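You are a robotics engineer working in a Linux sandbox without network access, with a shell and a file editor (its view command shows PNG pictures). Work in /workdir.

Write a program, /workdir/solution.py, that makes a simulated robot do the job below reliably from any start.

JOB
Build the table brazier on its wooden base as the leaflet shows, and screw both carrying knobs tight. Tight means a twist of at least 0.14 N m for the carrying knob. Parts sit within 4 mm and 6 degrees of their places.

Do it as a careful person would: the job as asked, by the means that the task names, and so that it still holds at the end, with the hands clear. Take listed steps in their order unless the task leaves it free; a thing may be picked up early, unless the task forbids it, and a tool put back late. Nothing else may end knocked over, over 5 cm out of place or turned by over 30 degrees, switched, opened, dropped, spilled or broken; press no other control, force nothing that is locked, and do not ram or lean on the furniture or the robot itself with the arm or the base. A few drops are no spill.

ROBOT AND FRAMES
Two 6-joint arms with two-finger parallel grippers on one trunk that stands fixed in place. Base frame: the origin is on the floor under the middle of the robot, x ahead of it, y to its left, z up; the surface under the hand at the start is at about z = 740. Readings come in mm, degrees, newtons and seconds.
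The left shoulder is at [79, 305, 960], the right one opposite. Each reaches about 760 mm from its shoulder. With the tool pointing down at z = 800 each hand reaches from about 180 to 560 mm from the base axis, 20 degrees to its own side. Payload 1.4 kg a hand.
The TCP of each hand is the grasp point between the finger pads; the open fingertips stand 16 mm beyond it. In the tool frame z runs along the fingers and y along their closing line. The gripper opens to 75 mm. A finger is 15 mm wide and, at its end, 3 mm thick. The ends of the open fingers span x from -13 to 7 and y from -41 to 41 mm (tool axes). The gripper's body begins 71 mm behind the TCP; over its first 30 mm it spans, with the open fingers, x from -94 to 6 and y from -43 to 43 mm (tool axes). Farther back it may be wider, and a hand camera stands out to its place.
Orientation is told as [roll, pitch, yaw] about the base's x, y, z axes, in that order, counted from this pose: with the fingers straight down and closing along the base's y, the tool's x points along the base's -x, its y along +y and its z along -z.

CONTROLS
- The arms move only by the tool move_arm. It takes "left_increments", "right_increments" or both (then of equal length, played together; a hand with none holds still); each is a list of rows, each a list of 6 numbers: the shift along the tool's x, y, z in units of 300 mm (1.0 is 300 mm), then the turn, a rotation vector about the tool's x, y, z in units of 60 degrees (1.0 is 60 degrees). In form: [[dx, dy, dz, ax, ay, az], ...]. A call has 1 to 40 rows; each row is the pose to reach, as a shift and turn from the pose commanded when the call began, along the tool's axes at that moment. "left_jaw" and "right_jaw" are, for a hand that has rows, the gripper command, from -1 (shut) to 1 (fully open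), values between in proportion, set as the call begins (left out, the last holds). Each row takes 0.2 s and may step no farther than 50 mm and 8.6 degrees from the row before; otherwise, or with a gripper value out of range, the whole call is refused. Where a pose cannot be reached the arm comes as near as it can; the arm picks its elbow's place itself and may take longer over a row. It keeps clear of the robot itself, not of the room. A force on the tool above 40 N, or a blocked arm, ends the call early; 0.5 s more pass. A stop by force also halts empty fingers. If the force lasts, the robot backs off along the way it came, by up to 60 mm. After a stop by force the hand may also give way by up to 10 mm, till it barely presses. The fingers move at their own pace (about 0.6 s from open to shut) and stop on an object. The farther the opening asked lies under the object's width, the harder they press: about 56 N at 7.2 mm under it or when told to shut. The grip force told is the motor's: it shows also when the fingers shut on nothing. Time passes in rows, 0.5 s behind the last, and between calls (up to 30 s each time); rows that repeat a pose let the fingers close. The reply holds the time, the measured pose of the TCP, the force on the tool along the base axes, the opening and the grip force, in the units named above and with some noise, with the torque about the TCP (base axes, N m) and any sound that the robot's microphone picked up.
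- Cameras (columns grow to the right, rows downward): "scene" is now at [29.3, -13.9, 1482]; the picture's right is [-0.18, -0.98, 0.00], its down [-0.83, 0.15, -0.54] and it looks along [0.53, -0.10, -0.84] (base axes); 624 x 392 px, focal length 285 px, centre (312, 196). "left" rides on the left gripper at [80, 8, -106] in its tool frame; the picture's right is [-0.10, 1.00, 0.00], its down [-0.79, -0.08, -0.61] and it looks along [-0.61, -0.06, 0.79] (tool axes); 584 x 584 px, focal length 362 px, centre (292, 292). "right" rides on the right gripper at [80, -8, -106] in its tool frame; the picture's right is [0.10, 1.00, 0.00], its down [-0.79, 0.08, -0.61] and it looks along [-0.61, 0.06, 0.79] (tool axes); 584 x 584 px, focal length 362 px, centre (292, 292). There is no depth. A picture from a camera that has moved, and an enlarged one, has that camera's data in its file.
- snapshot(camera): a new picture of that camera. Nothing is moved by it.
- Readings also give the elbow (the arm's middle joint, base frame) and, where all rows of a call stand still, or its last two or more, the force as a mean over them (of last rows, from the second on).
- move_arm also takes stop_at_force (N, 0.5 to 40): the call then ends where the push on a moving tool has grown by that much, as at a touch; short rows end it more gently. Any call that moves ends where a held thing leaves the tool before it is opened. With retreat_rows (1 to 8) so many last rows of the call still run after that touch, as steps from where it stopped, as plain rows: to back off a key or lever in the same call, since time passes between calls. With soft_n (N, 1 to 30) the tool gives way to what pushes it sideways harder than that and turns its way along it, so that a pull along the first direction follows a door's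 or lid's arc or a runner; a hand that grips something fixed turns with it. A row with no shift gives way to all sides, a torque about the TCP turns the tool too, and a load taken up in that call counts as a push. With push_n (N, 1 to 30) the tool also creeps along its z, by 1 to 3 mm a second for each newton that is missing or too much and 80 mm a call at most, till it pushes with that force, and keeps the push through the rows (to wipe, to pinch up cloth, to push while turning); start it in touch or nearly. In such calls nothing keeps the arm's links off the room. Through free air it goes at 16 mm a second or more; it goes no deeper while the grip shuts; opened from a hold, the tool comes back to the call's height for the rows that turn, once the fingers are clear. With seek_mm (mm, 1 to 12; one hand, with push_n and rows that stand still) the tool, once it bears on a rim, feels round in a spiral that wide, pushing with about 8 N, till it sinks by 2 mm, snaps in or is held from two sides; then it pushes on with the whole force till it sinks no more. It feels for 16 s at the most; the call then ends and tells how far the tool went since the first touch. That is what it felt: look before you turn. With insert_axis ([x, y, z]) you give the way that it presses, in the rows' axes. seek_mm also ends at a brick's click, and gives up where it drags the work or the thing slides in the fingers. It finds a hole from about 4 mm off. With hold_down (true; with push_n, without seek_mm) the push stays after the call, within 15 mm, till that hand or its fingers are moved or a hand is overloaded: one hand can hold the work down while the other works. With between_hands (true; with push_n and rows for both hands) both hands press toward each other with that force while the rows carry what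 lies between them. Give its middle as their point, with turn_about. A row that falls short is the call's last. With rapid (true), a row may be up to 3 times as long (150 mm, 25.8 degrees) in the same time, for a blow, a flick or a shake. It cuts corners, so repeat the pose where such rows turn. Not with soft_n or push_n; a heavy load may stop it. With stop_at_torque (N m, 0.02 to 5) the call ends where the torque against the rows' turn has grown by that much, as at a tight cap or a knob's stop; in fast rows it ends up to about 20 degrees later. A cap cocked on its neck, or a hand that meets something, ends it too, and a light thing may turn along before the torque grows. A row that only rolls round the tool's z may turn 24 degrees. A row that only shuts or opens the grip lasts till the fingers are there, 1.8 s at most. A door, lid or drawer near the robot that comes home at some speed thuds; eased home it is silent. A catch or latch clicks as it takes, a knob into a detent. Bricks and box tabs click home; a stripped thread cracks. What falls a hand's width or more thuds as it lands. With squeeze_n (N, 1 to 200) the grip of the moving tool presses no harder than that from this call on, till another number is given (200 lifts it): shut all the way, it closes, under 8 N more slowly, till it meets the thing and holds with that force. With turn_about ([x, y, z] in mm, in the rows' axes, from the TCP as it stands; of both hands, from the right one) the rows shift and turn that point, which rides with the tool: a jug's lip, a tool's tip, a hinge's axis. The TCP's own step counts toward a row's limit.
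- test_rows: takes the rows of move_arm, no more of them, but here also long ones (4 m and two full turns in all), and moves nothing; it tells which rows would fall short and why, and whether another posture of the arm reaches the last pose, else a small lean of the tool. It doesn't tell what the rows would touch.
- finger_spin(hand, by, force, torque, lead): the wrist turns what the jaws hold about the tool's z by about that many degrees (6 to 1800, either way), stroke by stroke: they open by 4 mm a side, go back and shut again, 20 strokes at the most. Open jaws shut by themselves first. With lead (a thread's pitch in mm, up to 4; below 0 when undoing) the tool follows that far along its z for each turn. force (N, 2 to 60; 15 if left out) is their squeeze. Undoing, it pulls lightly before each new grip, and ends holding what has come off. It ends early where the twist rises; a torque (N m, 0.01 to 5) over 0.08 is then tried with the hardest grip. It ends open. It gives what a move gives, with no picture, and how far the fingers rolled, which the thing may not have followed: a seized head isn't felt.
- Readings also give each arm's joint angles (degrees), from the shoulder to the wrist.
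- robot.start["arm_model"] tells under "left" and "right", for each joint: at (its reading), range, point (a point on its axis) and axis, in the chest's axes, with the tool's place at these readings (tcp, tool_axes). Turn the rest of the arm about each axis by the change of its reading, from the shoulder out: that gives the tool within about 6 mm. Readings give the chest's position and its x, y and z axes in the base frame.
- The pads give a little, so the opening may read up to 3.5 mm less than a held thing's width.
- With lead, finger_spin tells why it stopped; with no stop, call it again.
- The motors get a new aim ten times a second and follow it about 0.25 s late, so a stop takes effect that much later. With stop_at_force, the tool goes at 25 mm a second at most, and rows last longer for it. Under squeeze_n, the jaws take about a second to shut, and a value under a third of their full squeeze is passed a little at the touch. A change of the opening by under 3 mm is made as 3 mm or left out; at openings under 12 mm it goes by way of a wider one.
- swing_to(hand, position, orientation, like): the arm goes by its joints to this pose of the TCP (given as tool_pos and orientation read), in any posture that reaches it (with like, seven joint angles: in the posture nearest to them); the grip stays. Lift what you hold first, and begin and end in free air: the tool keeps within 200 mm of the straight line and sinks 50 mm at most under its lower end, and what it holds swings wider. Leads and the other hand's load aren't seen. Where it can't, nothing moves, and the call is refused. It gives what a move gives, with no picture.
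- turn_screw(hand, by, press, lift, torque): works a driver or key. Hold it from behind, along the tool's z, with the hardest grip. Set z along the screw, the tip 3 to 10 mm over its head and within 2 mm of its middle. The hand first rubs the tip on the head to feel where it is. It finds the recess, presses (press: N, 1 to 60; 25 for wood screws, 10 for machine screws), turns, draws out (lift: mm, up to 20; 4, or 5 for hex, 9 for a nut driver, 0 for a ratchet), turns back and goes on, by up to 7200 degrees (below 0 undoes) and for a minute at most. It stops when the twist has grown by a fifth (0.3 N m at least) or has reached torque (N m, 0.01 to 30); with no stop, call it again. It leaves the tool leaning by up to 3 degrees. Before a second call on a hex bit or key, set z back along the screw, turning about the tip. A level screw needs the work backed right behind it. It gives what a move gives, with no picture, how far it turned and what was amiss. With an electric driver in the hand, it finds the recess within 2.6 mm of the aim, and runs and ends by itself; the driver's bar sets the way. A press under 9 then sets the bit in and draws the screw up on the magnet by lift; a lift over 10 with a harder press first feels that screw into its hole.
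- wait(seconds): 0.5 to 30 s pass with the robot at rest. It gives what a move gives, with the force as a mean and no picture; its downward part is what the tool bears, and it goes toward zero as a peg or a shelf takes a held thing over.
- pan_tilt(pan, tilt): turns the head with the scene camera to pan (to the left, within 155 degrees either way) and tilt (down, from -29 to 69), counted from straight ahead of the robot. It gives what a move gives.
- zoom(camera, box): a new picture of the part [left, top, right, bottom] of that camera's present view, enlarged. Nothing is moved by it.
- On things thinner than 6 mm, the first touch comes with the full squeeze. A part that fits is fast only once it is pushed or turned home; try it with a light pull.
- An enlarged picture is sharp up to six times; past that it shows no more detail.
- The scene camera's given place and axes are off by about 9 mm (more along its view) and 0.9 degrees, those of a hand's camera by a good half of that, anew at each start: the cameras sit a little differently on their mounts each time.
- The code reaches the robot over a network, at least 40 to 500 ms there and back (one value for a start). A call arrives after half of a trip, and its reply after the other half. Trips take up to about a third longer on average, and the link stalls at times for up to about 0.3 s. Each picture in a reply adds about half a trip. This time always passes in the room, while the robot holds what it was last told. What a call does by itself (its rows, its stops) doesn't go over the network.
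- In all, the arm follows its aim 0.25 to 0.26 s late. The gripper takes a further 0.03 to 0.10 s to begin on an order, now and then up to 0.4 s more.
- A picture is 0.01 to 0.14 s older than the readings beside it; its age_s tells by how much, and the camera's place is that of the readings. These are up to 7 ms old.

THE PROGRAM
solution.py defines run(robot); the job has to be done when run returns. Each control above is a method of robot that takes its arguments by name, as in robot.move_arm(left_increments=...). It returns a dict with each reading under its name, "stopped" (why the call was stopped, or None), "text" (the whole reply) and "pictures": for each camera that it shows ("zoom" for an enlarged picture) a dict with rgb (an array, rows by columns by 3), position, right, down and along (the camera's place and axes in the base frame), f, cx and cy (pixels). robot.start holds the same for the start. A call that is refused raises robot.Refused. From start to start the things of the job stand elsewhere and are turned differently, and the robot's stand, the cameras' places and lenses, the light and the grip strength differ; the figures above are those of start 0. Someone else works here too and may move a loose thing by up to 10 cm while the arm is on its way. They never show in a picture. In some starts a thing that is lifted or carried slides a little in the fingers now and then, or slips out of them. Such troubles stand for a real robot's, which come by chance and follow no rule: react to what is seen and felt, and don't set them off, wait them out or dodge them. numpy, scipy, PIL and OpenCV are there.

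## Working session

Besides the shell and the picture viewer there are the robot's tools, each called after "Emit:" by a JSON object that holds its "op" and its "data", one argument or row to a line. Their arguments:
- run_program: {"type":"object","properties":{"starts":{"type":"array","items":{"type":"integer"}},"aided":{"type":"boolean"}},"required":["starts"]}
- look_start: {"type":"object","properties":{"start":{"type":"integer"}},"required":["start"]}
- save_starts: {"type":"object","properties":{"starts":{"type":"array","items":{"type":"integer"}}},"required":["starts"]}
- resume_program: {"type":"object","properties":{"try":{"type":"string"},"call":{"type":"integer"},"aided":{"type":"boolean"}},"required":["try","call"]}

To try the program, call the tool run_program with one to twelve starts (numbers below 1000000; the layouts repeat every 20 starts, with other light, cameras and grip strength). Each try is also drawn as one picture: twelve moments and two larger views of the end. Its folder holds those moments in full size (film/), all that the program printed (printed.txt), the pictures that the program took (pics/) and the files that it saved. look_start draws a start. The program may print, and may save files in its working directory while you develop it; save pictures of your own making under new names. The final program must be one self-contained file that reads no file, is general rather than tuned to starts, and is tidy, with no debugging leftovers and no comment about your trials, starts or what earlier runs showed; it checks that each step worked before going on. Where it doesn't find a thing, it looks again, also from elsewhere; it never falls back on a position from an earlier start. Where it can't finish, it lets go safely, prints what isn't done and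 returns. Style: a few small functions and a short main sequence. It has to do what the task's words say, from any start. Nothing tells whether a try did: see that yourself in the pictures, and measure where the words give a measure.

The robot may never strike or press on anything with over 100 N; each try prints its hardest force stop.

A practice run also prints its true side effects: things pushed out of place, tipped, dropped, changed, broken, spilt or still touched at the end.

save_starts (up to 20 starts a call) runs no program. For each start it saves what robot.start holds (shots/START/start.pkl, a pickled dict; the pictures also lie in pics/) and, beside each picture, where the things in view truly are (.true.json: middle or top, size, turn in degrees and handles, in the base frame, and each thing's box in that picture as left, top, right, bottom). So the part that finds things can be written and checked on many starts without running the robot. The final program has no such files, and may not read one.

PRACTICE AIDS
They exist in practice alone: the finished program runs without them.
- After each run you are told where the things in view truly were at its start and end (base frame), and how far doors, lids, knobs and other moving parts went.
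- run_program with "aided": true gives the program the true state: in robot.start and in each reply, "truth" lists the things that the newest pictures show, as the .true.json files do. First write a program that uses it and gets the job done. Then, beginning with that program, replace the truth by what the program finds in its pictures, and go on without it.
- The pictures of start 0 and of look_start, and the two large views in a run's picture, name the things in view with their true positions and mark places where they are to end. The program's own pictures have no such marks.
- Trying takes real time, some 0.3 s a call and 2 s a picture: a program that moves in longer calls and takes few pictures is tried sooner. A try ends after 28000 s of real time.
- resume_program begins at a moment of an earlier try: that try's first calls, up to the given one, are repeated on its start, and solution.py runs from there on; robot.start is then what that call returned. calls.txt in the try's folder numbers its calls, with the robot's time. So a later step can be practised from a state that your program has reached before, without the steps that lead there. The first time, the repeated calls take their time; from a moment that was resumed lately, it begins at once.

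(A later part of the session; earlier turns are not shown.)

```bash
cd /workdir; wc -l src/*.py; ls runs/010_start33 | head -8; grep -v "^  File\|^    " runs/010_start33/log.txt | cut -c1-170 | head -80
```

```text
  128 src/a_geometry.py
  145 src/b_models.py
  171 src/c_fitting.py
  242 src/d_world.py
   82 src/e_search.py
  378 src/f_steps.py
   70 src/hooks.py
 1216 total
calls.txt
f001.jpg
f002.jpg
f003.jpg
f004.jpg
f005.jpg
f006.jpg
f007.jpg
[5 7]    fit 1 n=6 share 0.54 w 298 d [-1.7  1.1  0.2 -0.1 -0.3  0. ] sd [0.2 0.1 0.3 0.2 0.2 0.3] 0.3s
[7 10]    fit 2 n=6 share 0.56 w 298 d [ 0.3  0.  -0.3  0.  -0.1 -0. ] sd [0.2 0.1 0.3 0.1 0.2 0.2] 0.0s
[9 12]    fit 3 n=6 share 0.56 w 294 d [ 0.1  0.  -0.   0.1 -0.2  0.1] sd [0.2 0.1 0.4 0.1 0.2 0.2] 0.0s
[11 14]    fit 4 n=6 share 0.50 w 300 d [-0.4  0.   0.1 -0.  -0.  -0. ] sd [0.2 0.1 0.3 0.1 0.2 0.2] 0.0s
[12 16] TEXT right hand out of reach, approached as far as the arm can: row 2 (row 2: joint 4 at its end (1 is at the shoulder); short by 12.0 mm and 0.0 degrees)
[15 21]    fit 5 n=6 share 0.59 w 310 d [-0.5  0.2  2.2  0.1 -0.4  0.1] sd [0.2 0.1 0.3 0.2 0.2 0.3] 0.4s
[17 23]    fit 6 n=6 share 0.61 w 292 d [ 0.3 -0.  -0.3  0.  -0.2  0. ] sd [0.2 0.1 0.3 0.1 0.2 0.2] 0.0s
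[19 25]    fit 7 n=6 share 0.61 w 287 d [ 0.2  0.  -0.1 -0.  -0.1 -0. ] sd [0.2 0.1 0.4 0.1 0.1 0.2] 0.0s
[21 27]    fit 8 n=6 share 0.63 w 292 d [-0.5  0.   0.2  0.  -0.   0. ] sd [0.1 0.1 0.3 0.1 0.1 0.2] 0.0s
[21 27] survey 
[22 27] find  base 
[23 27]    fit 9 n=18 share 0.64 w 1921 d [ 0.5  0.4  8.  -0.6  0.1 -0.2] sd [0.1 0.3 0.4 0.1 0.1 0.1] 0.6s
[23 27]   -> find [538.  41. 740. -96.]
[23 27] find  plate rack 
[24 27]    fit 10 n=61 share 0.65 w 1785 d [  0.8 -11.4   0.3   0.4  -0.1  -1.2] sd [0.1 0.3 0.3 0.1 0.1 0. ] 0.7s
[24 27]   -> find [568. 379. 740. -81.]
[24 27] find  bar rack 
[25 27]    fit 11 n=9 share 0.54 w 1424 d [ 1.  15.2 -2.3  0.3  0.3  1.6] sd [0.1 0.4 0.5 0.1 0.1 0.1] 0.4s
[25 27]   -> find [ 510. -320.  740. -103.]
[25 27] find  firebrick 
[26 27]    fit 12 n=1 share 0.75 w 244 d [-2.3  0.2  0.2  0.   0.  -6. ] sd [0.3 0.2 0.7 0.1 0.1 0.2] 0.3s
[26 27]   -> find [ 303. -195.  740.  174.]
[26 27] find  firebrick 
[27 27]    fit 13 n=1 share 0.75 w 244 d [ -0.8   1.2  -0.1   0.    0.  -12.3] sd [0.2 0.3 0.6 0.1 0.1 0.2] 0.3s
[27 27]   -> find [ 325.  109.  740. -102.]
[27 27] find  firebrick 
[28 27]    fit 14 n=1 share 0.74 w 249 d [ 5.3  2.5 -0.   0.  -0.  -6.7] sd [0.3 0.3 0.7 0.1 0.1 0.2] 0.3s
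[28 27]   -> find [ 294. -344.  740.  -97.]
[28 27] find  firebrick 
[29 27]    fit 15 n=1 share 0.70 w 253 d [-0.1 15.6 -0.3 -0.  -0.   1.6] sd [0.1 0.5 0.7 0.1 0.1 0.2] 0.3s
[29 27]   -> find [329. 454. 740. -40.]
[29 27] find  carrying knob 
[30 27]    fit 16 n=2 share 0.68 w 242 d [ 2.3  2.6  0.   0.  -0.  -0.3] sd [0.3 0.3 0.7 0.1 0.1 2.8] 0.4s
[30 27]   -> find [318. 278. 740.  -0.]
[30 27] find  carrying knob 
[31 27]    fit 17 n=2 share 0.68 w 224 d [ 2.5  1.   0.1 -0.   0.  -0.4] sd [0.3 0.1 0.7 0.1 0.1 2.8] 0.3s
[31 27]   -> find [306. -17. 740.  -0.]
[31 27]   -> survey [ 241. -624.  687.]
[31 27] calibrate  left
[33 42]    fit 18 n=18 share 0.62 w 1357 d [ 8.8 24.7  9.   2.3 -0.8  1.3] sd [0.1 0.2 0.2 0.1 0.1 0.1] 0.6s
[35 49]    fit 19 n=18 share 0.61 w 1343 d [-0.4  2.8  0.7  0.2  0.4  0.1] sd [0.1 0.1 0.2 0.2 0.1 0.1] 0.6s
[37 59]    fit 20 n=18 share 0.60 w 1383 d [ 2.3 -1.5 -0.  -0.4 -0.5  0.1] sd [0.1 0.2 0.1 0.1 0.1 0.1] 0.6s
[39 68]    fit 21 n=18 share 0.64 w 1410 d [-1.5  1.2 -0.1 -0.1  0.2 -0. ] sd [0.1 0.1 0.2 0.1 0.1 0. ] 0.6s
[40 75]   -> calibrate [ 0.4 -0.5  1.6  1.5  0.3  2. ] [0.3 0.4 0.6 0.4 0.2 0.5] [-1.7  1.1 -0.  -0.  -0.6  0. ]
[40 75] calibrate  right
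[42 82]    fit 22 n=18 share 0.62 w 1322 d [-6.3 12.9  6.9  1.2  2.2 -3.2] sd [0.1 0.2 0.2 0.1 0.1 0. ] 0.6s
[44 88]    fit 23 n=18 share 0.59 w 982 d [ 1.9  0.7  0.8  0.  -0.2 -0.2] sd [0.1 0.1 0.3 0.2 0.1 0.1] 0.6s
[46 97]    fit 24 n=18 share 0.59 w 1354 d [-3.3 -0.6  1.1 -0.3  0.3  0.1] sd [0.1 0.2 0.1 0.1 0.1 0.1] 0.6s
[48 105]    fit 25 n=18 share 0.64 w 1069 d [ 2.4 -0.3 -1.3  0.  -0.2 -0.1] sd [0.1 0.2 0.3 0.2 0.1 0.1] 0.6s
[49 113]   -> calibrate [ 0.2 -0.2  0.6  1.5  0.3 -3. ] [0.3 0.4 0.7 0.4 0.2 0.6] [-0.5  0.2  2.   0.1 -0.7  0.1]
[49 113] pick  left firebrick 0 [0. 0. 0. 0.]
[52 122]    fit 26 n=1 share 0.66 w 219 d [ 0.6 -1.1  1.2 -0.   0.2 -0.3] sd [0.2 0.2 0.4 0.4 0.4 0.2] 0.3s
[54 124]    fit 27 n=1 share 0.65 w 221 d [ 0.3 -0.9  0.9  0.   0.2 -0.2] sd [0.2 0.2 0.3 0.4 0.3 0.2] 0.3s
[56 127]    settle 1 err [-0.3  0.5 -1.6  0.  -0.3 -0.4] bias [0. 0. 0. 0. 0. 0.] q [-44.  31.  97.  49.  -1.  57.]
[58 130]    settle 2 err [-0.1 -0.5 -0.1  0.3  0.  -0. ] bias [ 0.8 -0.3  1.9 -0.   0.2  0.2] q [-44.  34.  99.  45.  -1.  57.]
[61 134]    settle 2 err [ 1.6  0.3  2.2  0.2  0.2 -0.1] bias [-1.3  2.1 -5.  -0.6 -0.1  0.2] q [-44.  30.  97.  51.  -0.  57.]
[61 134]   -> pick 53.6 [ -0.1   0.  -22.9   0.    0.1   0. ]
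[61 134] set_down  left [406. 316. 740.  90.]
[63 142]    fit 28 n=1 share 0.74 w 81 d [ 0.5 -0.1  1.2 -0.  -0.6  0. ] sd [0.2 0.1 0.4 0.3 0.4 0.2] 0.3s
[66 145]    settle 3 err [-0.7 -0.   0.6 -0.1 -0.2  0.1] bias [ 1.  -3.9 -2.7  0.8  0.6 -0. ] q [ 10.  34.  97.  47.   0. -82.]
[71 152]    fit 29 n=1 share 0.70 w 221 d [-1.8  0.1 -1.2 -0.   0.5 -0. ] sd [0.2 0.2 0.3 0.4 0.3 0.2] 0.3s
[71 152] pick  right carrying knob 0 [0. 0. 0. 0.]
[75 169]    fit 30 n=2 share 0.68 w 222 d [-1.6  1.6 -0.7  0.2 -0.1  0.1] sd [0.4 0.2 0.8 0.4 0.4 2.8] 0.3s
[77 171]    fit 31 n=2 share 0.66 w 231 d [-0.   0.5 -0.3  0.2 -0.1 -0.1] sd [0.3 0.2 0.6 0.4 0.4 2.3] 0.4s
[81 176]    settle 3 err [-0.7  0.   3.   0.2  0.1  0.1] bias [ -0.9   0.5 -10.5   0.1  -0.1   0.1] q [44. 39. 81. 58. -0. 48.]
[84 180]    settle 3 err [ 0.8  0.4  1.5  0.  -0.  -0. ] bias [ 1.2 -1.8 -8.4  0.3  0.2  0. ] q [44. 42. 82. 54. -0. 48.]
[87 184]    settle 2 err [-0.5 -1.7  1.7  0.1 -0.1  0.1] bias [ -0.2   0.4 -14.   -0.1  -0.2   0. ] q [44. 38. 80. 59. -0. 48.]
[87 184]   -> pick 30.4 [  0.2   0.  -34.4   0.    0.1   0. ]
[87 184] set_down  right [ 296. -454.  740.    0.]
[89 192]    fit 32 n=2 share 0.66 w 88 d [-0.9  0.1 -0.6 -0.1  0.1 -0. ] sd [0.5 0.2 0.7 0.3 0.6 0.3] 0.3s
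[91 194]    settle 2 err [-1.3  1.1 -1.2  0.1 -0.3  0.1] bias [  2.   -0.3 -11.7  -0.1  -0.   -0. ] q [-29.  26. 107.  44.  -0. -26.]
[96 200]    fit 33 n=2 share 0.64 w 234 d [-0.7  0.4  0.1 -0.2  0.   0. ] sd [0.3 0.2 0.5 0.4 0.4 1.5] 0.4s
[96 200] slide  base [385.  30. 740. -90.] 
[99 210]    fit 34 n=18 share 0.62 w 1199 d [ 0.9 -0.9 -0.6 -0.3  0.   0.1] sd [0.1 0.1 0.2 0.1 0.1 0. ] 0.6s
[101 213]    settle 2 err [ 1.2 -0.2  1.  -0.   0.3 -0.3] bias [ 1.1 -0.4  3.  -0.1  0.4 -0.1] q [-19.  54.  49.  65.  -2. -14.]
[102 215]    settle 1 err [-1.3 -0.7 -0.9 -0.   0.3 -0.3] bias [ 1.1 -0.4  3.  -0.1  0.4 -0.1] q [-19.  56.  51.  61.  -2. -14.]
[106 226]    fit 35 n=18 share 0.59 w 1016 d [-2.6 -0.4 -0.5  0.  -0.1  0. ] sd [0.1 0.1 0.2 0.1 0.1 0. ] 0.5s
[110 231]    settle 4 err [ 0.9 -0.2  1.4  0.1 -0.2  0. ] bias [ -1.1   1.  -13.1   0.2  -0.2   0. ] q [28. 57. 44. 69.  5. 37.]
[113 235]    settle 3 err [ 0.8  0.4  0.1  0.1 -0.2 -0.2] bias [ 0.2  0.8 -9.3  0.2  0.2 -0.3] q [28. 58. 47. 65.  5. 37.]
[121 249]    fit 36 n=18 share 0.60 w 1111 d [ 3.   3.  -0.7 -0.4 -0.3  0.1] sd [0.1 0.1 0.1 0.1 0.1 0. ] 0.6s
```

```bash
cd /workdir; ls; ls src; wc -l src/*; cat src/build.sh; cat src/a_geometry.py src/b_models.py
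```

```text
__pycache__
dev
mont.py
pics
runs
shots
solution.py
src
start0
tmp
a_geometry.py
b_models.py
build.sh
c_fitting.py
d_world.py
e_search.py
f_steps.py
hooks.py
  128 src/a_geometry.py
  145 src/b_models.py
    2 src/build.sh
  171 src/c_fitting.py
  242 src/d_world.py
   82 src/e_search.py
  378 src/f_steps.py
   70 src/hooks.py
 1218 total
#!/bin/sh
cd /workdir/src; cat [a-g]_*.py "$@" > ../solution.py; python -m py_compile ../solution.py
"""Builds the table brazier: firebricks, end plates, side plates, grill bars, carrying knobs.

Things are found by colour in the head camera's picture and then measured by fitting a model
of their edges to the pictures. The same fits calibrate the arms and the cameras. The base and
the racks are slid into reach where the hands cannot work on them; the racks are slid back.

Lengths are in mm, angles in degrees, poses are 4 x 4 matrices. A part's own x runs along its
length, its y across the faces that are gripped and its z upward.
"""
from itertools import product

import cv2
import numpy as np
from numpy.linalg import norm
from scipy.ndimage import maximum_filter1d
from scipy.spatial import ConvexHull
from scipy.spatial.transform import Rotation

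TABLE = 740.0


class Trouble(Exception):
    """A step did not come out as it should."""


# ---------------------------------------------------------------- poses

def pose(position, axes=np.eye(3)):
    T = np.eye(4)
    T[:3, :3], T[:3, 3] = axes, position
    return T


def shift(x=0.0, y=0.0, z=0.0):
    return pose((x, y, z))


def turn(axis, angle):
    i, j = {"x": (1, 2), "y": (2, 0), "z": (0, 1)}[axis]
    T = np.eye(4)
    T[i, i] = T[j, j] = np.cos(np.radians(angle))
    T[j, i] = np.sin(np.radians(angle))
    T[i, j] = -T[j, i]
    return T


def inv(T):
    return pose(-T[:3, :3].T @ T[:3, 3], T[:3, :3].T)


def move(T, points):
    return np.asarray(points, float) @ T[:3, :3].T + T[:3, 3]


def twist(x):
    """The pose of a shift x[:3] and a rotation vector x[3:]."""
    return pose(x[:3], Rotation.from_rotvec(x[3:], degrees=True).as_matrix())


def between(A, B):
    """The twist that leads from pose A to pose B, in A's axes."""
    D = inv(A) @ B
    return np.r_[D[:3, 3], Rotation.from_matrix(D[:3, :3]).as_rotvec(degrees=True)]


def steps(A, B, length, angle=7.0):
    """Poses on the straight way from A to B, without A."""
    x = between(A, B)
    n = int(max(norm(x[:3]) / length, norm(x[3:]) / angle)) + 1
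    return [A @ twist(x * k / n) for k in range(1, n + 1)]


def on_table(x, y, yaw):
    return shift(x, y, TABLE) @ turn("z", yaw)


def yaw_of(T):
    return np.degrees(np.arctan2(T[1, 0], T[0, 0]))


def spread(*deviations):
    return np.diag(np.square(deviations, dtype=float))


def slope(function, n):
    """Derivative at zero of a function from n numbers to a pose."""
    T = function(np.zeros(n))
    return np.array([between(T, function(e * 1e-3)) * 1e3 for e in np.eye(n)]).T


# ---------------------------------------------------------------- kinematics

DOWN = turn("y", 180)
LINKS = np.array([264.0, 252.25, 74.0])
WRIST_TO_TCP = np.array([44.0, 0.0, 166.33])
JOINT_LOW = np.array([-135, -80, 23, -70, -80, -117])
JOINT_HIGH = np.array([135, 112, 155, 100, 80, 117])


def hub(side):
    return np.array([60.0, 300.0 * side, 960.0])


def joint_places(side, q):
    """Where the shoulder, the elbow and the two wrist joints are."""
    lean = np.radians(np.cumsum(q[1:4]))
    out, up = (np.r_[0, np.cumsum(LINKS * f(lean))] for f in (np.sin, np.cos))
    return hub(side) + move(turn("z", q[0]), np.c_[20 + out, 0 * out, up])


def forward(side, q):
    wrist = turn("z", q[0]) @ turn("y", sum(q[1:4])) @ turn("x", q[4]) @ turn("z", q[5])
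    return pose(joint_places(side, q)[-1]) @ wrist @ pose(WRIST_TO_TCP)


def joints(side, T):
    """Joint angles for a tool pose; out of reach, the elbow comes out straight."""
    w = move(T, -WRIST_TO_TCP) - hub(side)
    swing = np.degrees(np.arctan2(w[1], w[0]))
    R = turn("z", -swing) @ T
    pitch = np.arctan2(R[0, 2], R[2, 2]) % (2 * np.pi)
    u, v = norm(w[:2]) - 20 - LINKS[2] * np.sin(pitch), w[2] - LINKS[2] * np.cos(pitch)
    bend = np.arccos(np.clip((u * u + v * v - LINKS[:2] @ LINKS[:2]) / (2 * LINKS[:2].prod()), -1, 1))
    lift = np.arctan2(u, v) - np.arctan2(LINKS[1] * np.sin(bend), LINKS[0] + LINKS[1] * np.cos(bend))
    rest = [lift, bend, pitch - lift - bend, -np.arcsin(np.clip(R[1, 2], -1, 1)), np.arctan2(R[1, 0], R[1, 1])]
    return np.r_[swing, np.degrees(rest)]


# ---------------------------------------------------------------- models of the things

PLAIN, WOOD, STEEL, GREEN, DARK = (0, 0, 0), (0, 1, 0), (0, -1, 0), (0, 0, 1), (-1, 0, 0)
YELLOW, BROWN = (0, 0.9, 0.4), (-0.7, 0.7, 0)
EDGE_SAMPLE = np.dtype([(name, float, 3) for name in ("at", "along", "face1", "face2", "tint")] + [("weight", float)])


class Shape:
    """Convex solids with samples along their edges. A tint tells how a solid differs from its
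    background in brightness, warmth and greenness."""

    def __init__(self, solids, planes, edges):
        self.solids, self.planes, self.edges = solids, planes, edges

    def inside(self, points, own=-1):
        return np.any([((points @ h[:, :3].T + h[:, 3]).max(1) < -1e-3) & (own != k)
                       for k, h in enumerate(self.planes)], 0)

    def hides(self, eye, points):
        hidden = np.zeros(len(points), bool)
        for h in self.planes:
            a, b = h[:, :3] @ eye + h[:, 3] + 0.15, points @ h[:, :3].T + h[:, 3] + 0.15
            k = np.flatnonzero(~((a > 0) & (b > 0)).any(1))
            t = a / np.where(np.abs(a - b[k]) < 1e-9, 1e-9, a - b[k])
            hidden[k] |= np.where(a > 0, t, 0).max(1) < np.where(b[k] > 0, t, 1).min(1)
        return hidden

    def placed(self, T):
        edges = self.edges.copy()
        edges["at"] = move(T, edges["at"])
        for name in ("along", "face1", "face2"):
            edges[name] = edges[name] @ T[:3, :3].T
        return Shape([move(T, s) for s in self.solids], [h @ inv(T) for h in self.planes], edges)

    def untinted(self):
        edges = self.edges.copy()
        edges["tint"] = 0
        return Shape(self.solids, self.planes, edges)

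    def __add__(self, other):
        return Shape(self.solids + other.solids, self.planes + other.planes, np.r_[self.edges, other.edges])


def shape_of(*groups, spacing=3.0):
    """A shape from (tint, solids) groups, without the edges where solids merge."""
    solids, planes, rows, owner = [], [], [], []
    for tint, corners in ((tint, corners) for tint, group in groups for corners in group):
        hull = ConvexHull(corners)
        for i, m in product(range(len(hull.simplices)), range(3)):
            j = hull.neighbors[i, m]
            faces = hull.equations[[i, j], :3]
            if j > i and faces[0] @ faces[1] < 0.9999:
                a, b = corners[np.delete(hull.simplices[i], m)]
                length = norm(b - a)
                n = max(1, round(length / spacing))
                rows += [(a + (k + 0.5) / n * (b - a), (b - a) / length, *faces, tint, length / n / spacing)
                         for k in range(n)]
                owner += [len(solids)] * n
        solids.append(corners)
        planes.append(np.unique(hull.equations.round(5), axis=0))
    shape = Shape(solids, planes, np.array(rows, EDGE_SAMPLE))
    at, face1, face2, owner = shape.edges["at"], shape.edges["face1"], shape.edges["face2"], np.array(owner)
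    merged = shape.inside(at + 0.1 * (face1 + face2))
    for a, b in ((face1, face2), (face2, face1)):
        beyond = b - a * (a * b).sum(1)[:, None]
        beyond = at + 0.4 * beyond / norm(beyond, axis=1)[:, None]
        merged |= shape.inside(beyond - 0.1 * a, owner) & ~shape.inside(beyond + 0.1 * a, owner)
    return Shape(solids, planes, shape.edges[~merged])


def box(xs, ys, zs):
    return np.array(list(product(xs, ys, zs)), float)


def block(x, y, bottom, top):
    return box((-x, x), (-y, y), (bottom, top))


def lathe(*profile, n=24):
    angles = np.arange(n) * 2 * np.pi / n
    return np.array([[r * np.cos(a), r * np.sin(a), z] for r, z in profile for a in angles])


def tooth(x0, x1, root, tip, cut0, cut1, cut_height, half=1.5):
    """A piece of plate from x0 to x1 whose corners at the tip are cut off."""
    shoulder = tip - np.sign(tip - root) * cut_height
    corners = [(x0, root), (x1, root), (x1, shoulder), (x1 - cut1, tip), (x0 + cut0, tip), (x0, shoulder)]
    return np.array([[x, y, z] for x, z in corners for y in (-half, half)], float)


def mirrored(solids, xs=(1, -1), ys=(1, -1)):
    return [s * (x, y, 1) for s in solids for x in xs for y in ys]


def base_shape():
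    ways = np.array([w for w in product((0, 1, 2.4), repeat=3) if w.count(1) and sum(w) < 3.5])
    corner = (170, 91, 6) + 5 * ways / norm(ways, axis=1)[:, None]
    board = np.vstack(mirrored([corner, corner * (1, 1, -1)])) + (0, 0, 11)
    holders = [tooth(108, 112, 24, 46, 2.3, 0, 4, 45), tooth(100, 104, 24, 46, 0, 2.3, 4, 45)]
    ridges = [tooth(3, 7, 24, 30, 0, 2, 4, 96)[:, [1, 0, 2]], tooth(63, 67, 24, 30, 2, 0, 4, 96)[:, [1, 0, 2]],
              box((-1, 1), (8, 62), (24, 28))]
    lug = tooth(87, 91, 24, 38, 2.5, 0, 5, 6)[:, [1, 0, 2]] + (106, 0, 0)
    stud = lathe((4, 22), (4, 38), n=12) + (150, 0, 0)
    fittings = mirrored(holders + [stud], ys=[1]) + mirrored(ridges, xs=[1]) + mirrored([lug])
    return shape_of((WOOD, [board]), (STEEL, [block(118, 92, 22, 24)]), (PLAIN, fittings))


def end_plate_shape():
    teeth = [tooth(23 * k - 5.9, 23 * k + 5.9, 77, 84, 1.2, 1.2, 2.6) for k in range(-2, 3)]
    ends = mirrored([tooth(63.1, 71.8, 77, 84, 1.2, 2, 3), tooth(76.2, 86, 43.5, 84, 2, 0, 4)], ys=[1])
    return shape_of((PLAIN, [block(86, 1.5, 0, 43.5), block(71.8, 1.5, 43.5, 77)] + teeth + ends))


def side_plate_shape():
    feet = [tooth(-103.8, 103.8, 34.5, 0, 3.4, 3.4, 3.5)] + mirrored([tooth(108.2, 120, 34.5, 0, 3.4, 0, 3.5)], ys=[1])
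    vents = [block(2.5, 1.9, 22, 44) + (25 * k, 0, 0) for k in range(-3, 4)]
    return shape_of((GREEN, [block(120, 1.5, 34.5, 62)] + feet), ((0, 0, -1), vents))


def plate_rack_shape():
    blocks = [box((36, 60), (y + 2 * s, y + 13 * s), (10, 30)) for y in (23, 69) for s in (1, -1)]
    return shape_of((WOOD, [block(70, 92, 0, 10)]), (PLAIN, mirrored(blocks)))


def bar_rack_shape():
    return shape_of((WOOD, [block(80, 112, 0, 8)]), (PLAIN, mirrored([box((59, 75), (-112, 112), (8, 26.5))], ys=[1])))


FINGER = [(13.5, 6.7, -5.5, 2.75), (-13.7, 7.4, -25.8, 6.9), (-49.6, 8.5, -47.2, 20.5), (-64.5, 6.2, -62, 26)]
GRIPPER_BODY = box((-94, 8), (-75, 75), (-100, -60))
HAND_CAMERA = box((55, 110), (-30, 30), (-140, -88))


def finger_solids(width):
    """The fingers in the tool's frame, from their sections (z, front x, back x, thickness)."""
    cuts = [np.array([[x, width / 2 + y, z] for x, y in ((front, 0), (front, thick), (back, 0), (back, 0.8 * thick))])
            for z, front, back, thick in FINGER]
    return mirrored([np.vstack(cuts[k:k + 2]) for k in range(3)], xs=[1])


def hand_points(width):
    """Points of the open hand that have to stay clear of things."""
    return np.vstack(finger_solids(width) + [box((-94, -44, 6), (-45, 0, 45), [-71]), HAND_CAMERA])
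```

```bash
cd /workdir; cat src/c_fitting.py src/d_world.py
```

```text
# ---------------------------------------------------------------- fitting a shape to a picture

EDGE = 3.2


def edge_strength(across, along, tint):
    if any(tint):
        return np.maximum(0, -across @ np.float32(tint) - 0.7 * np.abs(along @ np.float32(tint)))
    return np.sqrt(np.maximum(0, (across * across - along * along) @ np.ones(3, np.float32)))


def pixel(image, uv):
    h, w = image.shape[-2:]
    return np.clip(uv[..., 1] + 0.5, 0, h - 1).astype(int), np.clip(uv[..., 0] + 0.5, 0, w - 1).astype(int)


class View:
    """A picture as brightness, warmth and greenness, with a mask of what the robot hides."""

    def __init__(self, picture, arm=None):
        self.arm, self.f = arm, picture["f"]
        self.centre = np.array([picture["cx"], picture["cy"]]) - 0.5
        u, _, vt = np.linalg.svd(np.array([picture[k] for k in ("right", "down", "along")]).T)
        self.told = pose(picture["position"], u @ vt)
        r, g, b = cv2.GaussianBlur(np.float32(picture["rgb"]), (0, 0), 0.7).transpose(2, 0, 1)
        light = (r + g + b) / 3 + 6
        self.tone = np.dstack([light, (r - b) / light, (g - (r + b) / 2) / light])
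        gradient = np.stack([cv2.Sobel(self.tone, cv2.CV_32F, 1 - k, k) for k in (0, 1)])
        gradient[..., 1:] *= light[..., None]
        grain = np.maximum(1.5 * np.median(np.abs(gradient[:, ::3, ::3]), axis=(0, 1, 2)), 2)
        self.gradient = gradient / np.float32(grain)
        self.mask = np.pad(np.zeros(np.array(light.shape) - 8, np.uint8), 4, constant_values=1)
        self.maps = {}

    def project(self, points):
        return points[..., :2] / np.maximum(points[..., 2:], 1) * self.f + self.centre

    def covered(self, solids, M, border=5):
        """The mask with these solids, at pose M before the camera, added to it."""
        mask = self.mask.copy()
        for corners in solids:
            points = move(M, corners)
            hull = cv2.convexHull(self.project(points).clip(-2e4, 2e4).astype(np.int32))
            cv2.fillConvexPoly(mask, hull, 1)
            cv2.polylines(mask, [hull], True, 1, 2 * border + 1)
        return mask

    def edge_distances(self, tint):
        """For 16 directions, each pixel's distance from the nearest edge that faces that way."""
        if tint not in self.maps:
            maps = []
            for angle in np.arange(8) * np.pi / 8:
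                c, s = np.float32([np.cos(angle), np.sin(angle)])
                kernel = np.zeros((7, 7), np.float32)
                for k in range(-3, 4):
                    kernel[3 + round(k * c), 3 - round(k * s)] += 1 / 7
                across, along = (cv2.filter2D(self.gradient[0] * p + self.gradient[1] * q, -1, kernel)
                                 for p, q in ((c, s), (-s, c)))
                step = np.array([round(s * 1.2), round(c * 1.2)])
                for sign in (1, -1) if any(tint) else (1,):
                    r = edge_strength(sign * across, along, tint)
                    edge = (r > EDGE) & (r >= np.roll(r, step, (0, 1))) & (r >= np.roll(r, -step, (0, 1)))
                    maps.append(np.uint8(cv2.distanceTransform(np.uint8(~edge), cv2.DIST_L2, 3).clip(0, 250)))
            self.maps[tint] = np.array(maps[::2] + maps[1::2] if any(tint) else maps + maps)
        return self.maps[tint]


class Outline:
    """The edge samples of a shape at pose M that the camera sees past a screen of other solids."""

    def __init__(self, view, shape, M, mask, screen):
        e, eye = shape.edges, inv(M)[:3, 3]
        facing1, facing2 = (((eye - e["at"]) * e[face]).sum(1) > 0 for face in ("face1", "face2"))
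        rim, crease = facing1 != facing2, facing1 & ((e["face1"] * e["face2"]).sum(1) < 0.8)
        X = move(M, e["at"])
        k = np.flatnonzero((rim | crease) & (X[:, 2] > 15) & (mask[pixel(mask, view.project(X))] == 0))
        k = k[~shape.hides(eye, e["at"][k])]
        if screen:
            k = k[~screen.hides(eye, e["at"][k])]
        e, X, rim = e[k], X[k], rim[k]
        self.view, self.at, self.uv, self.tint = view, e["at"], view.project(X), e["tint"] * rim[:, None]
        along = view.project(X + e["along"] @ M[:3, :3].T) - self.uv
        length = norm(along, axis=1) + 1e-9
        normal = along[:, ::-1] * (1, -1) / length[:, None]
        outward = view.project(X + 0.1 * (e["face1"] + e["face2"]) @ M[:3, :3].T) - self.uv
        self.normal = normal * np.where((outward * normal).sum(1) < 0, -1, 1)[:, None]
        scale = view.f / X[:, 2]
        self.weight = (e["weight"] * np.minimum(1, 1.3 * length / scale) * np.minimum(1, scale)
                       * np.where(rim, 1, 0.5) * (1 + self.tint.any(1)))
        g = np.c_[self.normal, -(self.normal * X[:, :2]).sum(1) / X[:, 2]] * scale[:, None]
        self.slope = np.c_[g @ M[:3, :3], np.radians(np.cross(X - M[:3, 3], g)) @ M[:3, :3]]

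    def scan(self, reach):
        """Offsets and strengths of the picture's edges across each sample."""
        offsets = np.arange(-reach, reach + 0.25, 0.5)
        normal = np.float32(self.normal)
        tangent = normal[:, ::-1] * np.float32([1, -1])
        lines = [np.float32((self.uv + tangent * k)[:, None] + normal[:, None] * offsets[:, None]) for k in range(-3, 4)]
        gx, gy = (sum(cv2.remap(g, p, None, cv2.INTER_CUBIC) for p in lines) / 7 for g in self.view.gradient)
        across, along = (gx * d[:, :1, None] + gy * d[:, 1:, None] for d in (normal, tangent))
        r = np.zeros(across.shape[:2])
        for tint in np.unique(self.tint, axis=0):
            k = (self.tint == tint).all(1)
            r[k] = edge_strength(across[k], along[k], tint)
        peak = r == maximum_filter1d(r, 3, axis=1)
        peak[:, [0, -1]] = False
        before, after = np.roll(r, 1, 1), np.roll(r, -1, 1)
        fraction = np.clip(0.5 * (after - before) / np.maximum(2 * r - before - after, 1e-9), -0.5, 0.5)
        strength = peak * r ** 4 / (r ** 4 + EDGE ** 4) * np.sqrt(r / (maximum_filter1d(r, 11, axis=1) + 1e-9))
        return offsets + 0.5 * fraction, strength


def guesses(view, shape, M, cov, mask, screen):
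    """The best few of many random poses round M, by the outline's distance from edges."""
    line = Outline(view, shape, M, 0 * mask, screen)
    J = line.slope[mask[pixel(mask, line.uv)] == 0]
    blur = np.median(np.sqrt(((J @ cov) * J).sum(1))) if len(J) > 2 else 0
    if blur < 1.2:
        return [M]
    rng = np.random.default_rng(0)
    near = line.weight * (np.abs(line.uv - np.array(mask.shape[::-1]) / 2) < 380).all(1)
    k = rng.choice(len(near), 300, p=near / near.sum())
    tints, kind = np.unique(line.tint[k], axis=0, return_inverse=True)
    maps = np.concatenate([view.edge_distances(tuple(t)) for t in tints])
    maps[:, mask > 0] = 255
    layer = kind.ravel() * 16 + np.rint(np.arctan2(*line.normal[k].T[::-1]) * 8 / np.pi).astype(int) % 16
    root = np.linalg.cholesky(cov)
    metric, Z = root.T @ J.T @ J @ root / len(J), np.zeros((1, 6))
    for i, width in enumerate(np.geomspace(max(blur / 2.5, 1.5), 1.2, 7)):
        step = 0.8 * np.linalg.cholesky(np.linalg.inv(np.eye(6) + metric / (1.5 * width) ** 2)) if i else 1.3 * np.eye(6)
        Z = np.r_[Z, Z[rng.integers(len(Z), size=1500)] + rng.normal(size=(1500, 6)) @ step.T]
        x = Z @ root.T
        points = line.at[k] @ Rotation.from_rotvec(-x[:, 3:], degrees=True).as_matrix() + x[:, None, :3]
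        distance = maps[(layer, *pixel(mask, view.project(move(M, points))))]
        reward = np.exp(-0.5 * (np.arange(256) / width) ** 2)
        reward[255] = reward[distance].sum() / max(1, (distance < 255).sum())
        score = 80 * reward[distance].sum(1) / max(30, (distance < 255).sum(1).mean()) - 0.5 * (Z * Z).sum(1)
        ranked, Z = Z[np.argsort(-score)[:400]], np.zeros((0, 6))
        for z in ranked:
            if len(Z) < 30 and ((((Z - z) @ metric) * (Z - z)).sum(1) > width ** 2).all():
                Z = np.r_[Z, [z]]
    return [M @ twist(root @ z) for z in Z[:3]]


def refine(view, shape, M, expected, cov, mask, screen):
    """Draws the outline onto the nearest edges; gives score, pose, covariance and share matched."""
    known = np.linalg.inv(cov)
    for widths in ((2, 2, 1.5, 1.5, 1.2), (1.2, 1, 1), (0.8, 0.8, 0.8)):
        line = Outline(view, shape, M, mask, screen)
        if line.weight.sum() < 8:
            return -np.inf, expected, cov, 0.0
        offset, strength = line.scan(3 * widths[0] + 1)
        J, prior, x = line.slope, between(M, expected), np.zeros(6)
        for width in widths:
            pull = strength * np.exp(-0.5 * ((offset - (J @ x)[:, None]) / width) ** 2)
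            total = pull.sum(1) + 1e-9
            matched = line.weight * total / (total + 0.3)
            weighted = J.T * matched / (6 * width ** 2)
            information = weighted @ J + known
            x = np.linalg.solve(information, weighted @ ((pull * offset).sum(1) / total) + known @ prior)
        M = M @ twist(x)
    share = matched.sum() / line.weight.sum()
    return 100 * share - 0.5 * (x - prior) @ known @ (x - prior), M, np.linalg.inv(information), share


def fit(view, shape, M, cov, mask, screen=None):
    """Pose before the camera, its covariance and the share of the outline found, for a shape expected at M."""
    results = [refine(view, shape, G, M, cov, mask, screen) for G in guesses(view, shape, M, cov, mask, screen)]
    return max(results, key=lambda result: result[0])[1:]


# ---------------------------------------------------------------- what is known of the things

FOUND = 0.36


class Body:
    """A thing on the table (no holder), in or on another thing, or in a hand."""

    def __init__(self, name, shape, size, bottom=0.0):
        self.name, self.shape, self.holder, self.rel, self.slot = name, shape, None, np.eye(4), None
        self.half, self.middle = np.array(size) / 2, np.array([0, 0, bottom + size[2] / 2])
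        grid = [np.linspace(-h, h, int(h / 12) + 2) for h in self.half[:2]]
        self.points = box(*grid, (-self.half[2], self.half[2])) + self.middle

    def gap(self, T, points):
        """Distance of the points from this body's box, if it stood at T."""
        return (np.abs(move(inv(T), points) - self.middle) - self.half).max(-1)


class World:
    """The things, and a Kalman filter over their places, the joints' offsets and the head camera's error."""

    def __init__(self, robot):
        self.robot, self.bodies = robot, []
        self.x = np.zeros(18)
        self.cov = spread(*[1.5, 1.5, 1.5, 2, 1.5, 2.5] * 2, 6, 6, 9, 0.6, 0.6, 0.6)
        self.arms = {side: Arm(self, side) for side in (1, -1)}
        self.overview = self.base = self.table = None

    def add(self, body):
        body.slot = np.arange(3) + len(self.x)
        self.x, self.cov = np.r_[self.x, 0, 0, 0], np.pad(self.cov, (0, 3))
        self.bodies.append(body)
        return body

    def put(self, body, T, doubt=5.0):
        """Notes that the body stands on the table near T."""
        body.holder, self.x[body.slot] = None, (T[0, 3], T[1, 3], yaw_of(T))
        self.cov[body.slot] = self.cov[:, body.slot] = 0
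        self.cov[body.slot, body.slot] = np.square([doubt, doubt, doubt / 2])
        body.rel = np.eye(4)

    def pose(self, body, x=None):
        if body.holder is None:
            return on_table(*(self.x if x is None else x)[body.slot]) @ body.rel
        return (body.holder.pose if isinstance(body.holder, Arm) else self.pose(body.holder)) @ body.rel

    def contents(self, holder):
        return [body for body in self.bodies if body.holder is holder]

    def model(self, body, without=None):
        return sum((part.shape.placed(part.rel) for part in self.contents(body) if part is not without), body.shape)

    def gap(self, points, without=()):
        """Distance of the points from everything that is not in a hand."""
        others = [body for body in self.bodies if body not in without and not isinstance(body.holder, Arm)]
        return np.min([body.gap(self.pose(body), points) for body in others], 0)

    def camera(self, view, x=None):
        x, arm = self.x if x is None else x, view.arm
        if not arm:
            return view.told @ twist(x[12:18])
        return forward(arm.side, joints(arm.side, view.told @ arm.told_mount) + x[arm.slot]) @ inv(arm.mount)

    def head_view(self, reply):
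        view = View(*reply["pictures"].values())
        for arm in self.arms.values():
            view.mask = view.covered(arm.solids(), inv(self.camera(view)))
        return view

    def look_over(self):
        self.overview = self.head_view(self.robot.snapshot(camera="scene"))
        return self.overview

    def zoom(self, T, radius):
        """An enlarged picture from the head of what lies round T."""
        centre = (inv(self.camera(self.overview)) @ T)[:3, 3]
        size = np.array(self.overview.mask.shape[::-1])
        half = size / 2 * np.clip(self.overview.f * radius / centre[2] / (0.36 * size[0]), 1 / 6, 1)
        middle = np.clip(self.overview.project(centre), half, size - half)
        return self.head_view(self.robot.zoom(camera="scene", box=[round(v) for v in np.r_[middle - half, middle + half]]))

    def measure(self, view, body, doubt=1.0, without=None):
        """Fits a body on the table to the picture; gives its pose as seen from there."""
        used = np.r_[view.arm.slot if view.arm else 12 + np.arange(6), body.slot]

        def expected(dx):
            x = self.x.copy()
            x[used] += dx
            return inv(self.camera(view, x)) @ self.pose(body, x)

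        before = self.cov.copy()
        before[body.slot, body.slot] += np.square([doubt, doubt, doubt / 3])
        M, H = expected(np.zeros(9)), slope(expected, 9)
        cov = H @ before[np.ix_(used, used)] @ H.T + spread(0.3, 0.3, 0.5, 0.1, 0.1, 0.1)
        if view.arm:
            tool = view.arm.mount
            play = slope(lambda d: tool @ twist(d) @ inv(tool) @ M, 6)
            cov += play @ spread(1.2, 1.2, 1.2, 0.4, 0.4, 0.4) @ play.T * (4 if view.arm.load else 1)
        mask = view.covered(without.shape.solids, M @ without.rel) if without else view.mask
        fitted, left, share = fit(view, self.model(body, without), M, cov, mask)
        if share < FOUND:
            raise Trouble(f"the {body.name} is not where it was expected")
        gain = before[:, used] @ H.T @ np.linalg.inv(cov)
        self.x, self.cov = self.x + gain @ between(M, fitted), before - gain @ (cov - left) @ gain.T
        return self.camera(view) @ fitted

    def locate(self, view, part, doubt=1.0):
        """The pose of a part on the table, in a rack or on the base, as seen from this view."""
        if part.holder is None:
            return self.measure(view, part, doubt)
        T = self.measure(view, part.holder, doubt)
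        screen = self.model(part.holder, without=part).placed(inv(part.rel))
        camera = self.camera(view)
        M, _, share = fit(view, part.shape, inv(camera) @ T @ part.rel, spread(*part.play), view.mask, screen)
        if share < FOUND:
            raise Trouble(f"a {part.name} is not on the {part.holder.name}")
        part.rel = inv(T) @ camera @ M
        return camera @ M


# ---------------------------------------------------------------- an arm

class Arm:
    """Moves the hand to true poses: joint offsets come from the filter, sag from the readings."""

    def __init__(self, world, side):
        self.world, self.side, self.name = world, side, "left" if side > 0 else "right"
        self.slot = np.arange(6) + (0 if side > 0 else 6)
        self.note(world.robot.start)
        self.command, self.bias, self.opening = self.told, np.zeros(6), 75.0
        self.mount = self.told_mount = inv(View(world.robot.start["pictures"][self.name]).told) @ self.told
        self.home = shift(250, 480 * side, 950) @ turn("z", 20 * side) @ DOWN

    @property
    def pose(self):
        return forward(self.side, joints(self.side, self.told) + self.world.x[self.slot])

    @property
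    def load(self):
        return next(iter(self.world.contents(self)), None)

    def note(self, reply):
        axes = Rotation.from_euler("xyz", reply[self.name + "_orientation"], degrees=True).as_matrix()
        self.told, self.width = pose(reply[self.name + "_tool_pos"], axes) @ DOWN, reply[self.name + "_width"]
        if reply.get("stopped"):
            self.command, self.bias = self.told, np.zeros(6)

    def angles(self, T):
        return joints(self.side, T) - self.world.x[self.slot]

    def freedom(self, T):
        """Degrees that the tightest joint has left at this pose."""
        q, true = self.angles(T), joints(self.side, T)
        return min((q - JOINT_LOW).min(), (JOINT_HIGH - q).min(), true[2] - JOINT_LOW[2] + 2)

    def drawn_in(self, T):
        """The pose, drawn toward the shoulder as far as is needed to reach it."""
        inward = (hub(self.side) - T[:3, 3]) * (1, 1, 0)
        options = (pose(inward / norm(inward) * d) @ T for d in range(0, 200, 4))
        return next((option for option in options if self.freedom(option) >= 0), T)

    def solids(self):
        places, ball = joint_places(self.side, joints(self.side, self.pose)), block(50, 50, -50, 50)
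        hand = finger_solids(self.width) + [block(50, 75, -170, -60) - (44, 0, 0), np.r_[HAND_CAMERA, [(0, 0, -130)]]]
        return [np.r_[a + ball, b + ball] for a, b in zip(places, places[1:])] + [move(self.pose, s) for s in hand]

    def rows(self, poses):
        aims = [forward(self.side, self.angles(T)) @ twist(self.bias) for T in poses]
        rows = [(between(self.command, aim) / (300, 300, 300, 60, 60, 60)).tolist() for aim in aims]
        self.command = aims[-1]
        return {self.name + "_increments": rows}

    def aim(self):
        """The true pose that the present command stands for."""
        return forward(self.side, joints(self.side, self.command @ inv(twist(self.bias))) + self.world.x[self.slot])

    def follow(self, poses, **options):
        for k in range(0, len(poses), 40):
            reply = self.world.robot.move_arm(**self.rows(poses[k:k + 40]), **options)
            self.note(reply)
            if reply["stopped"]:
                raise Trouble(f"the {self.name} arm stopped: {reply['stopped']}")

    def line(self, T, step=15.0):
        self.follow(steps(self.aim(), T, step) + [T])

    def settle(self, T, tolerance=1.0, points=((0, 0, 0),), step=15.0):
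        """Goes to T and corrects until these points of the tool are there."""
        self.line(T, step)
        for _ in range(8):
            error = (move(self.pose, points) - move(T, points)) * (1, 1, 0.5)
            if norm(error, axis=1).max() < tolerance:
                break
            self.bias = np.clip(self.bias + 0.7 * between(self.pose, T), *np.outer((-1, 1), (20, 20, 20, 5, 5, 5)))
            self.follow([T])

    def jaws(self, opening):
        self.opening = opening
        self.follow([self.aim()] * 4, **{self.name + "_jaw": opening / 37.5 - 1})

    def travel(self, T):
        """Rises as far as things on the way demand, crosses over and comes down to T."""
        start, T = self.aim(), self.drawn_in(T)
        q0, q1 = joints(self.side, start), joints(self.side, T)
        n = int(max(np.abs(q1 - q0).sum() / 7, norm(T[:3, 3] - start[:3, 3]) / 22)) + 1
        way = [forward(self.side, q0 + (q1 - q0) * k / n) for k in range(n + 1)]
        points = hand_points(self.width)
        if self.load:
            points = np.r_[points, move(self.load.rel, self.load.points)]
        height = min(start[2, 3], T[2, 3])
        while True:
            raised = [shift(z=max(0, height - W[2, 3])) @ W for W in way]
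            swept = np.vstack([move(W, points) for W in raised])
            if min(self.world.gap(swept).min(), swept[:, 2].min() - TABLE) > 16:
                break
            height += 8
        corners = [start] + [self.drawn_in(W) for W in raised] + [T]
        self.follow([W for A, B in zip(corners, corners[1:]) for W in steps(A, B, 30, 7.5)] + [T])

    def go_home(self):
        if norm(between(self.aim(), self.home)) > 40:
            self.travel(self.home)

    def look(self):
        view = View(*self.world.robot.snapshot(camera=self.name)["pictures"].values(), self)
        self.told = view.told @ self.told_mount
        view.mask = view.covered(finger_solids(self.width) + [GRIPPER_BODY], self.mount)
        return view

    def find_camera(self):
        """Measures where the hand's camera sits from the outline of the fingers."""
        cov = spread(5, 5, 6, 0.35, 0.35, 0.35)
        for opening in (75, 45, 20, 60):
            self.jaws(opening)
            view = View(*self.world.robot.snapshot(camera=self.name)["pictures"].values(), self)
            mask = view.covered([GRIPPER_BODY], self.mount, 10)
            M, left, share = fit(view, shape_of((DARK, finger_solids(self.width)), spacing=2), self.mount, cov, mask)
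            if share > FOUND:
                self.mount, cov = M, left + spread(0.3, 0.3, 0.3, 0.01, 0.01, 0.01)
```

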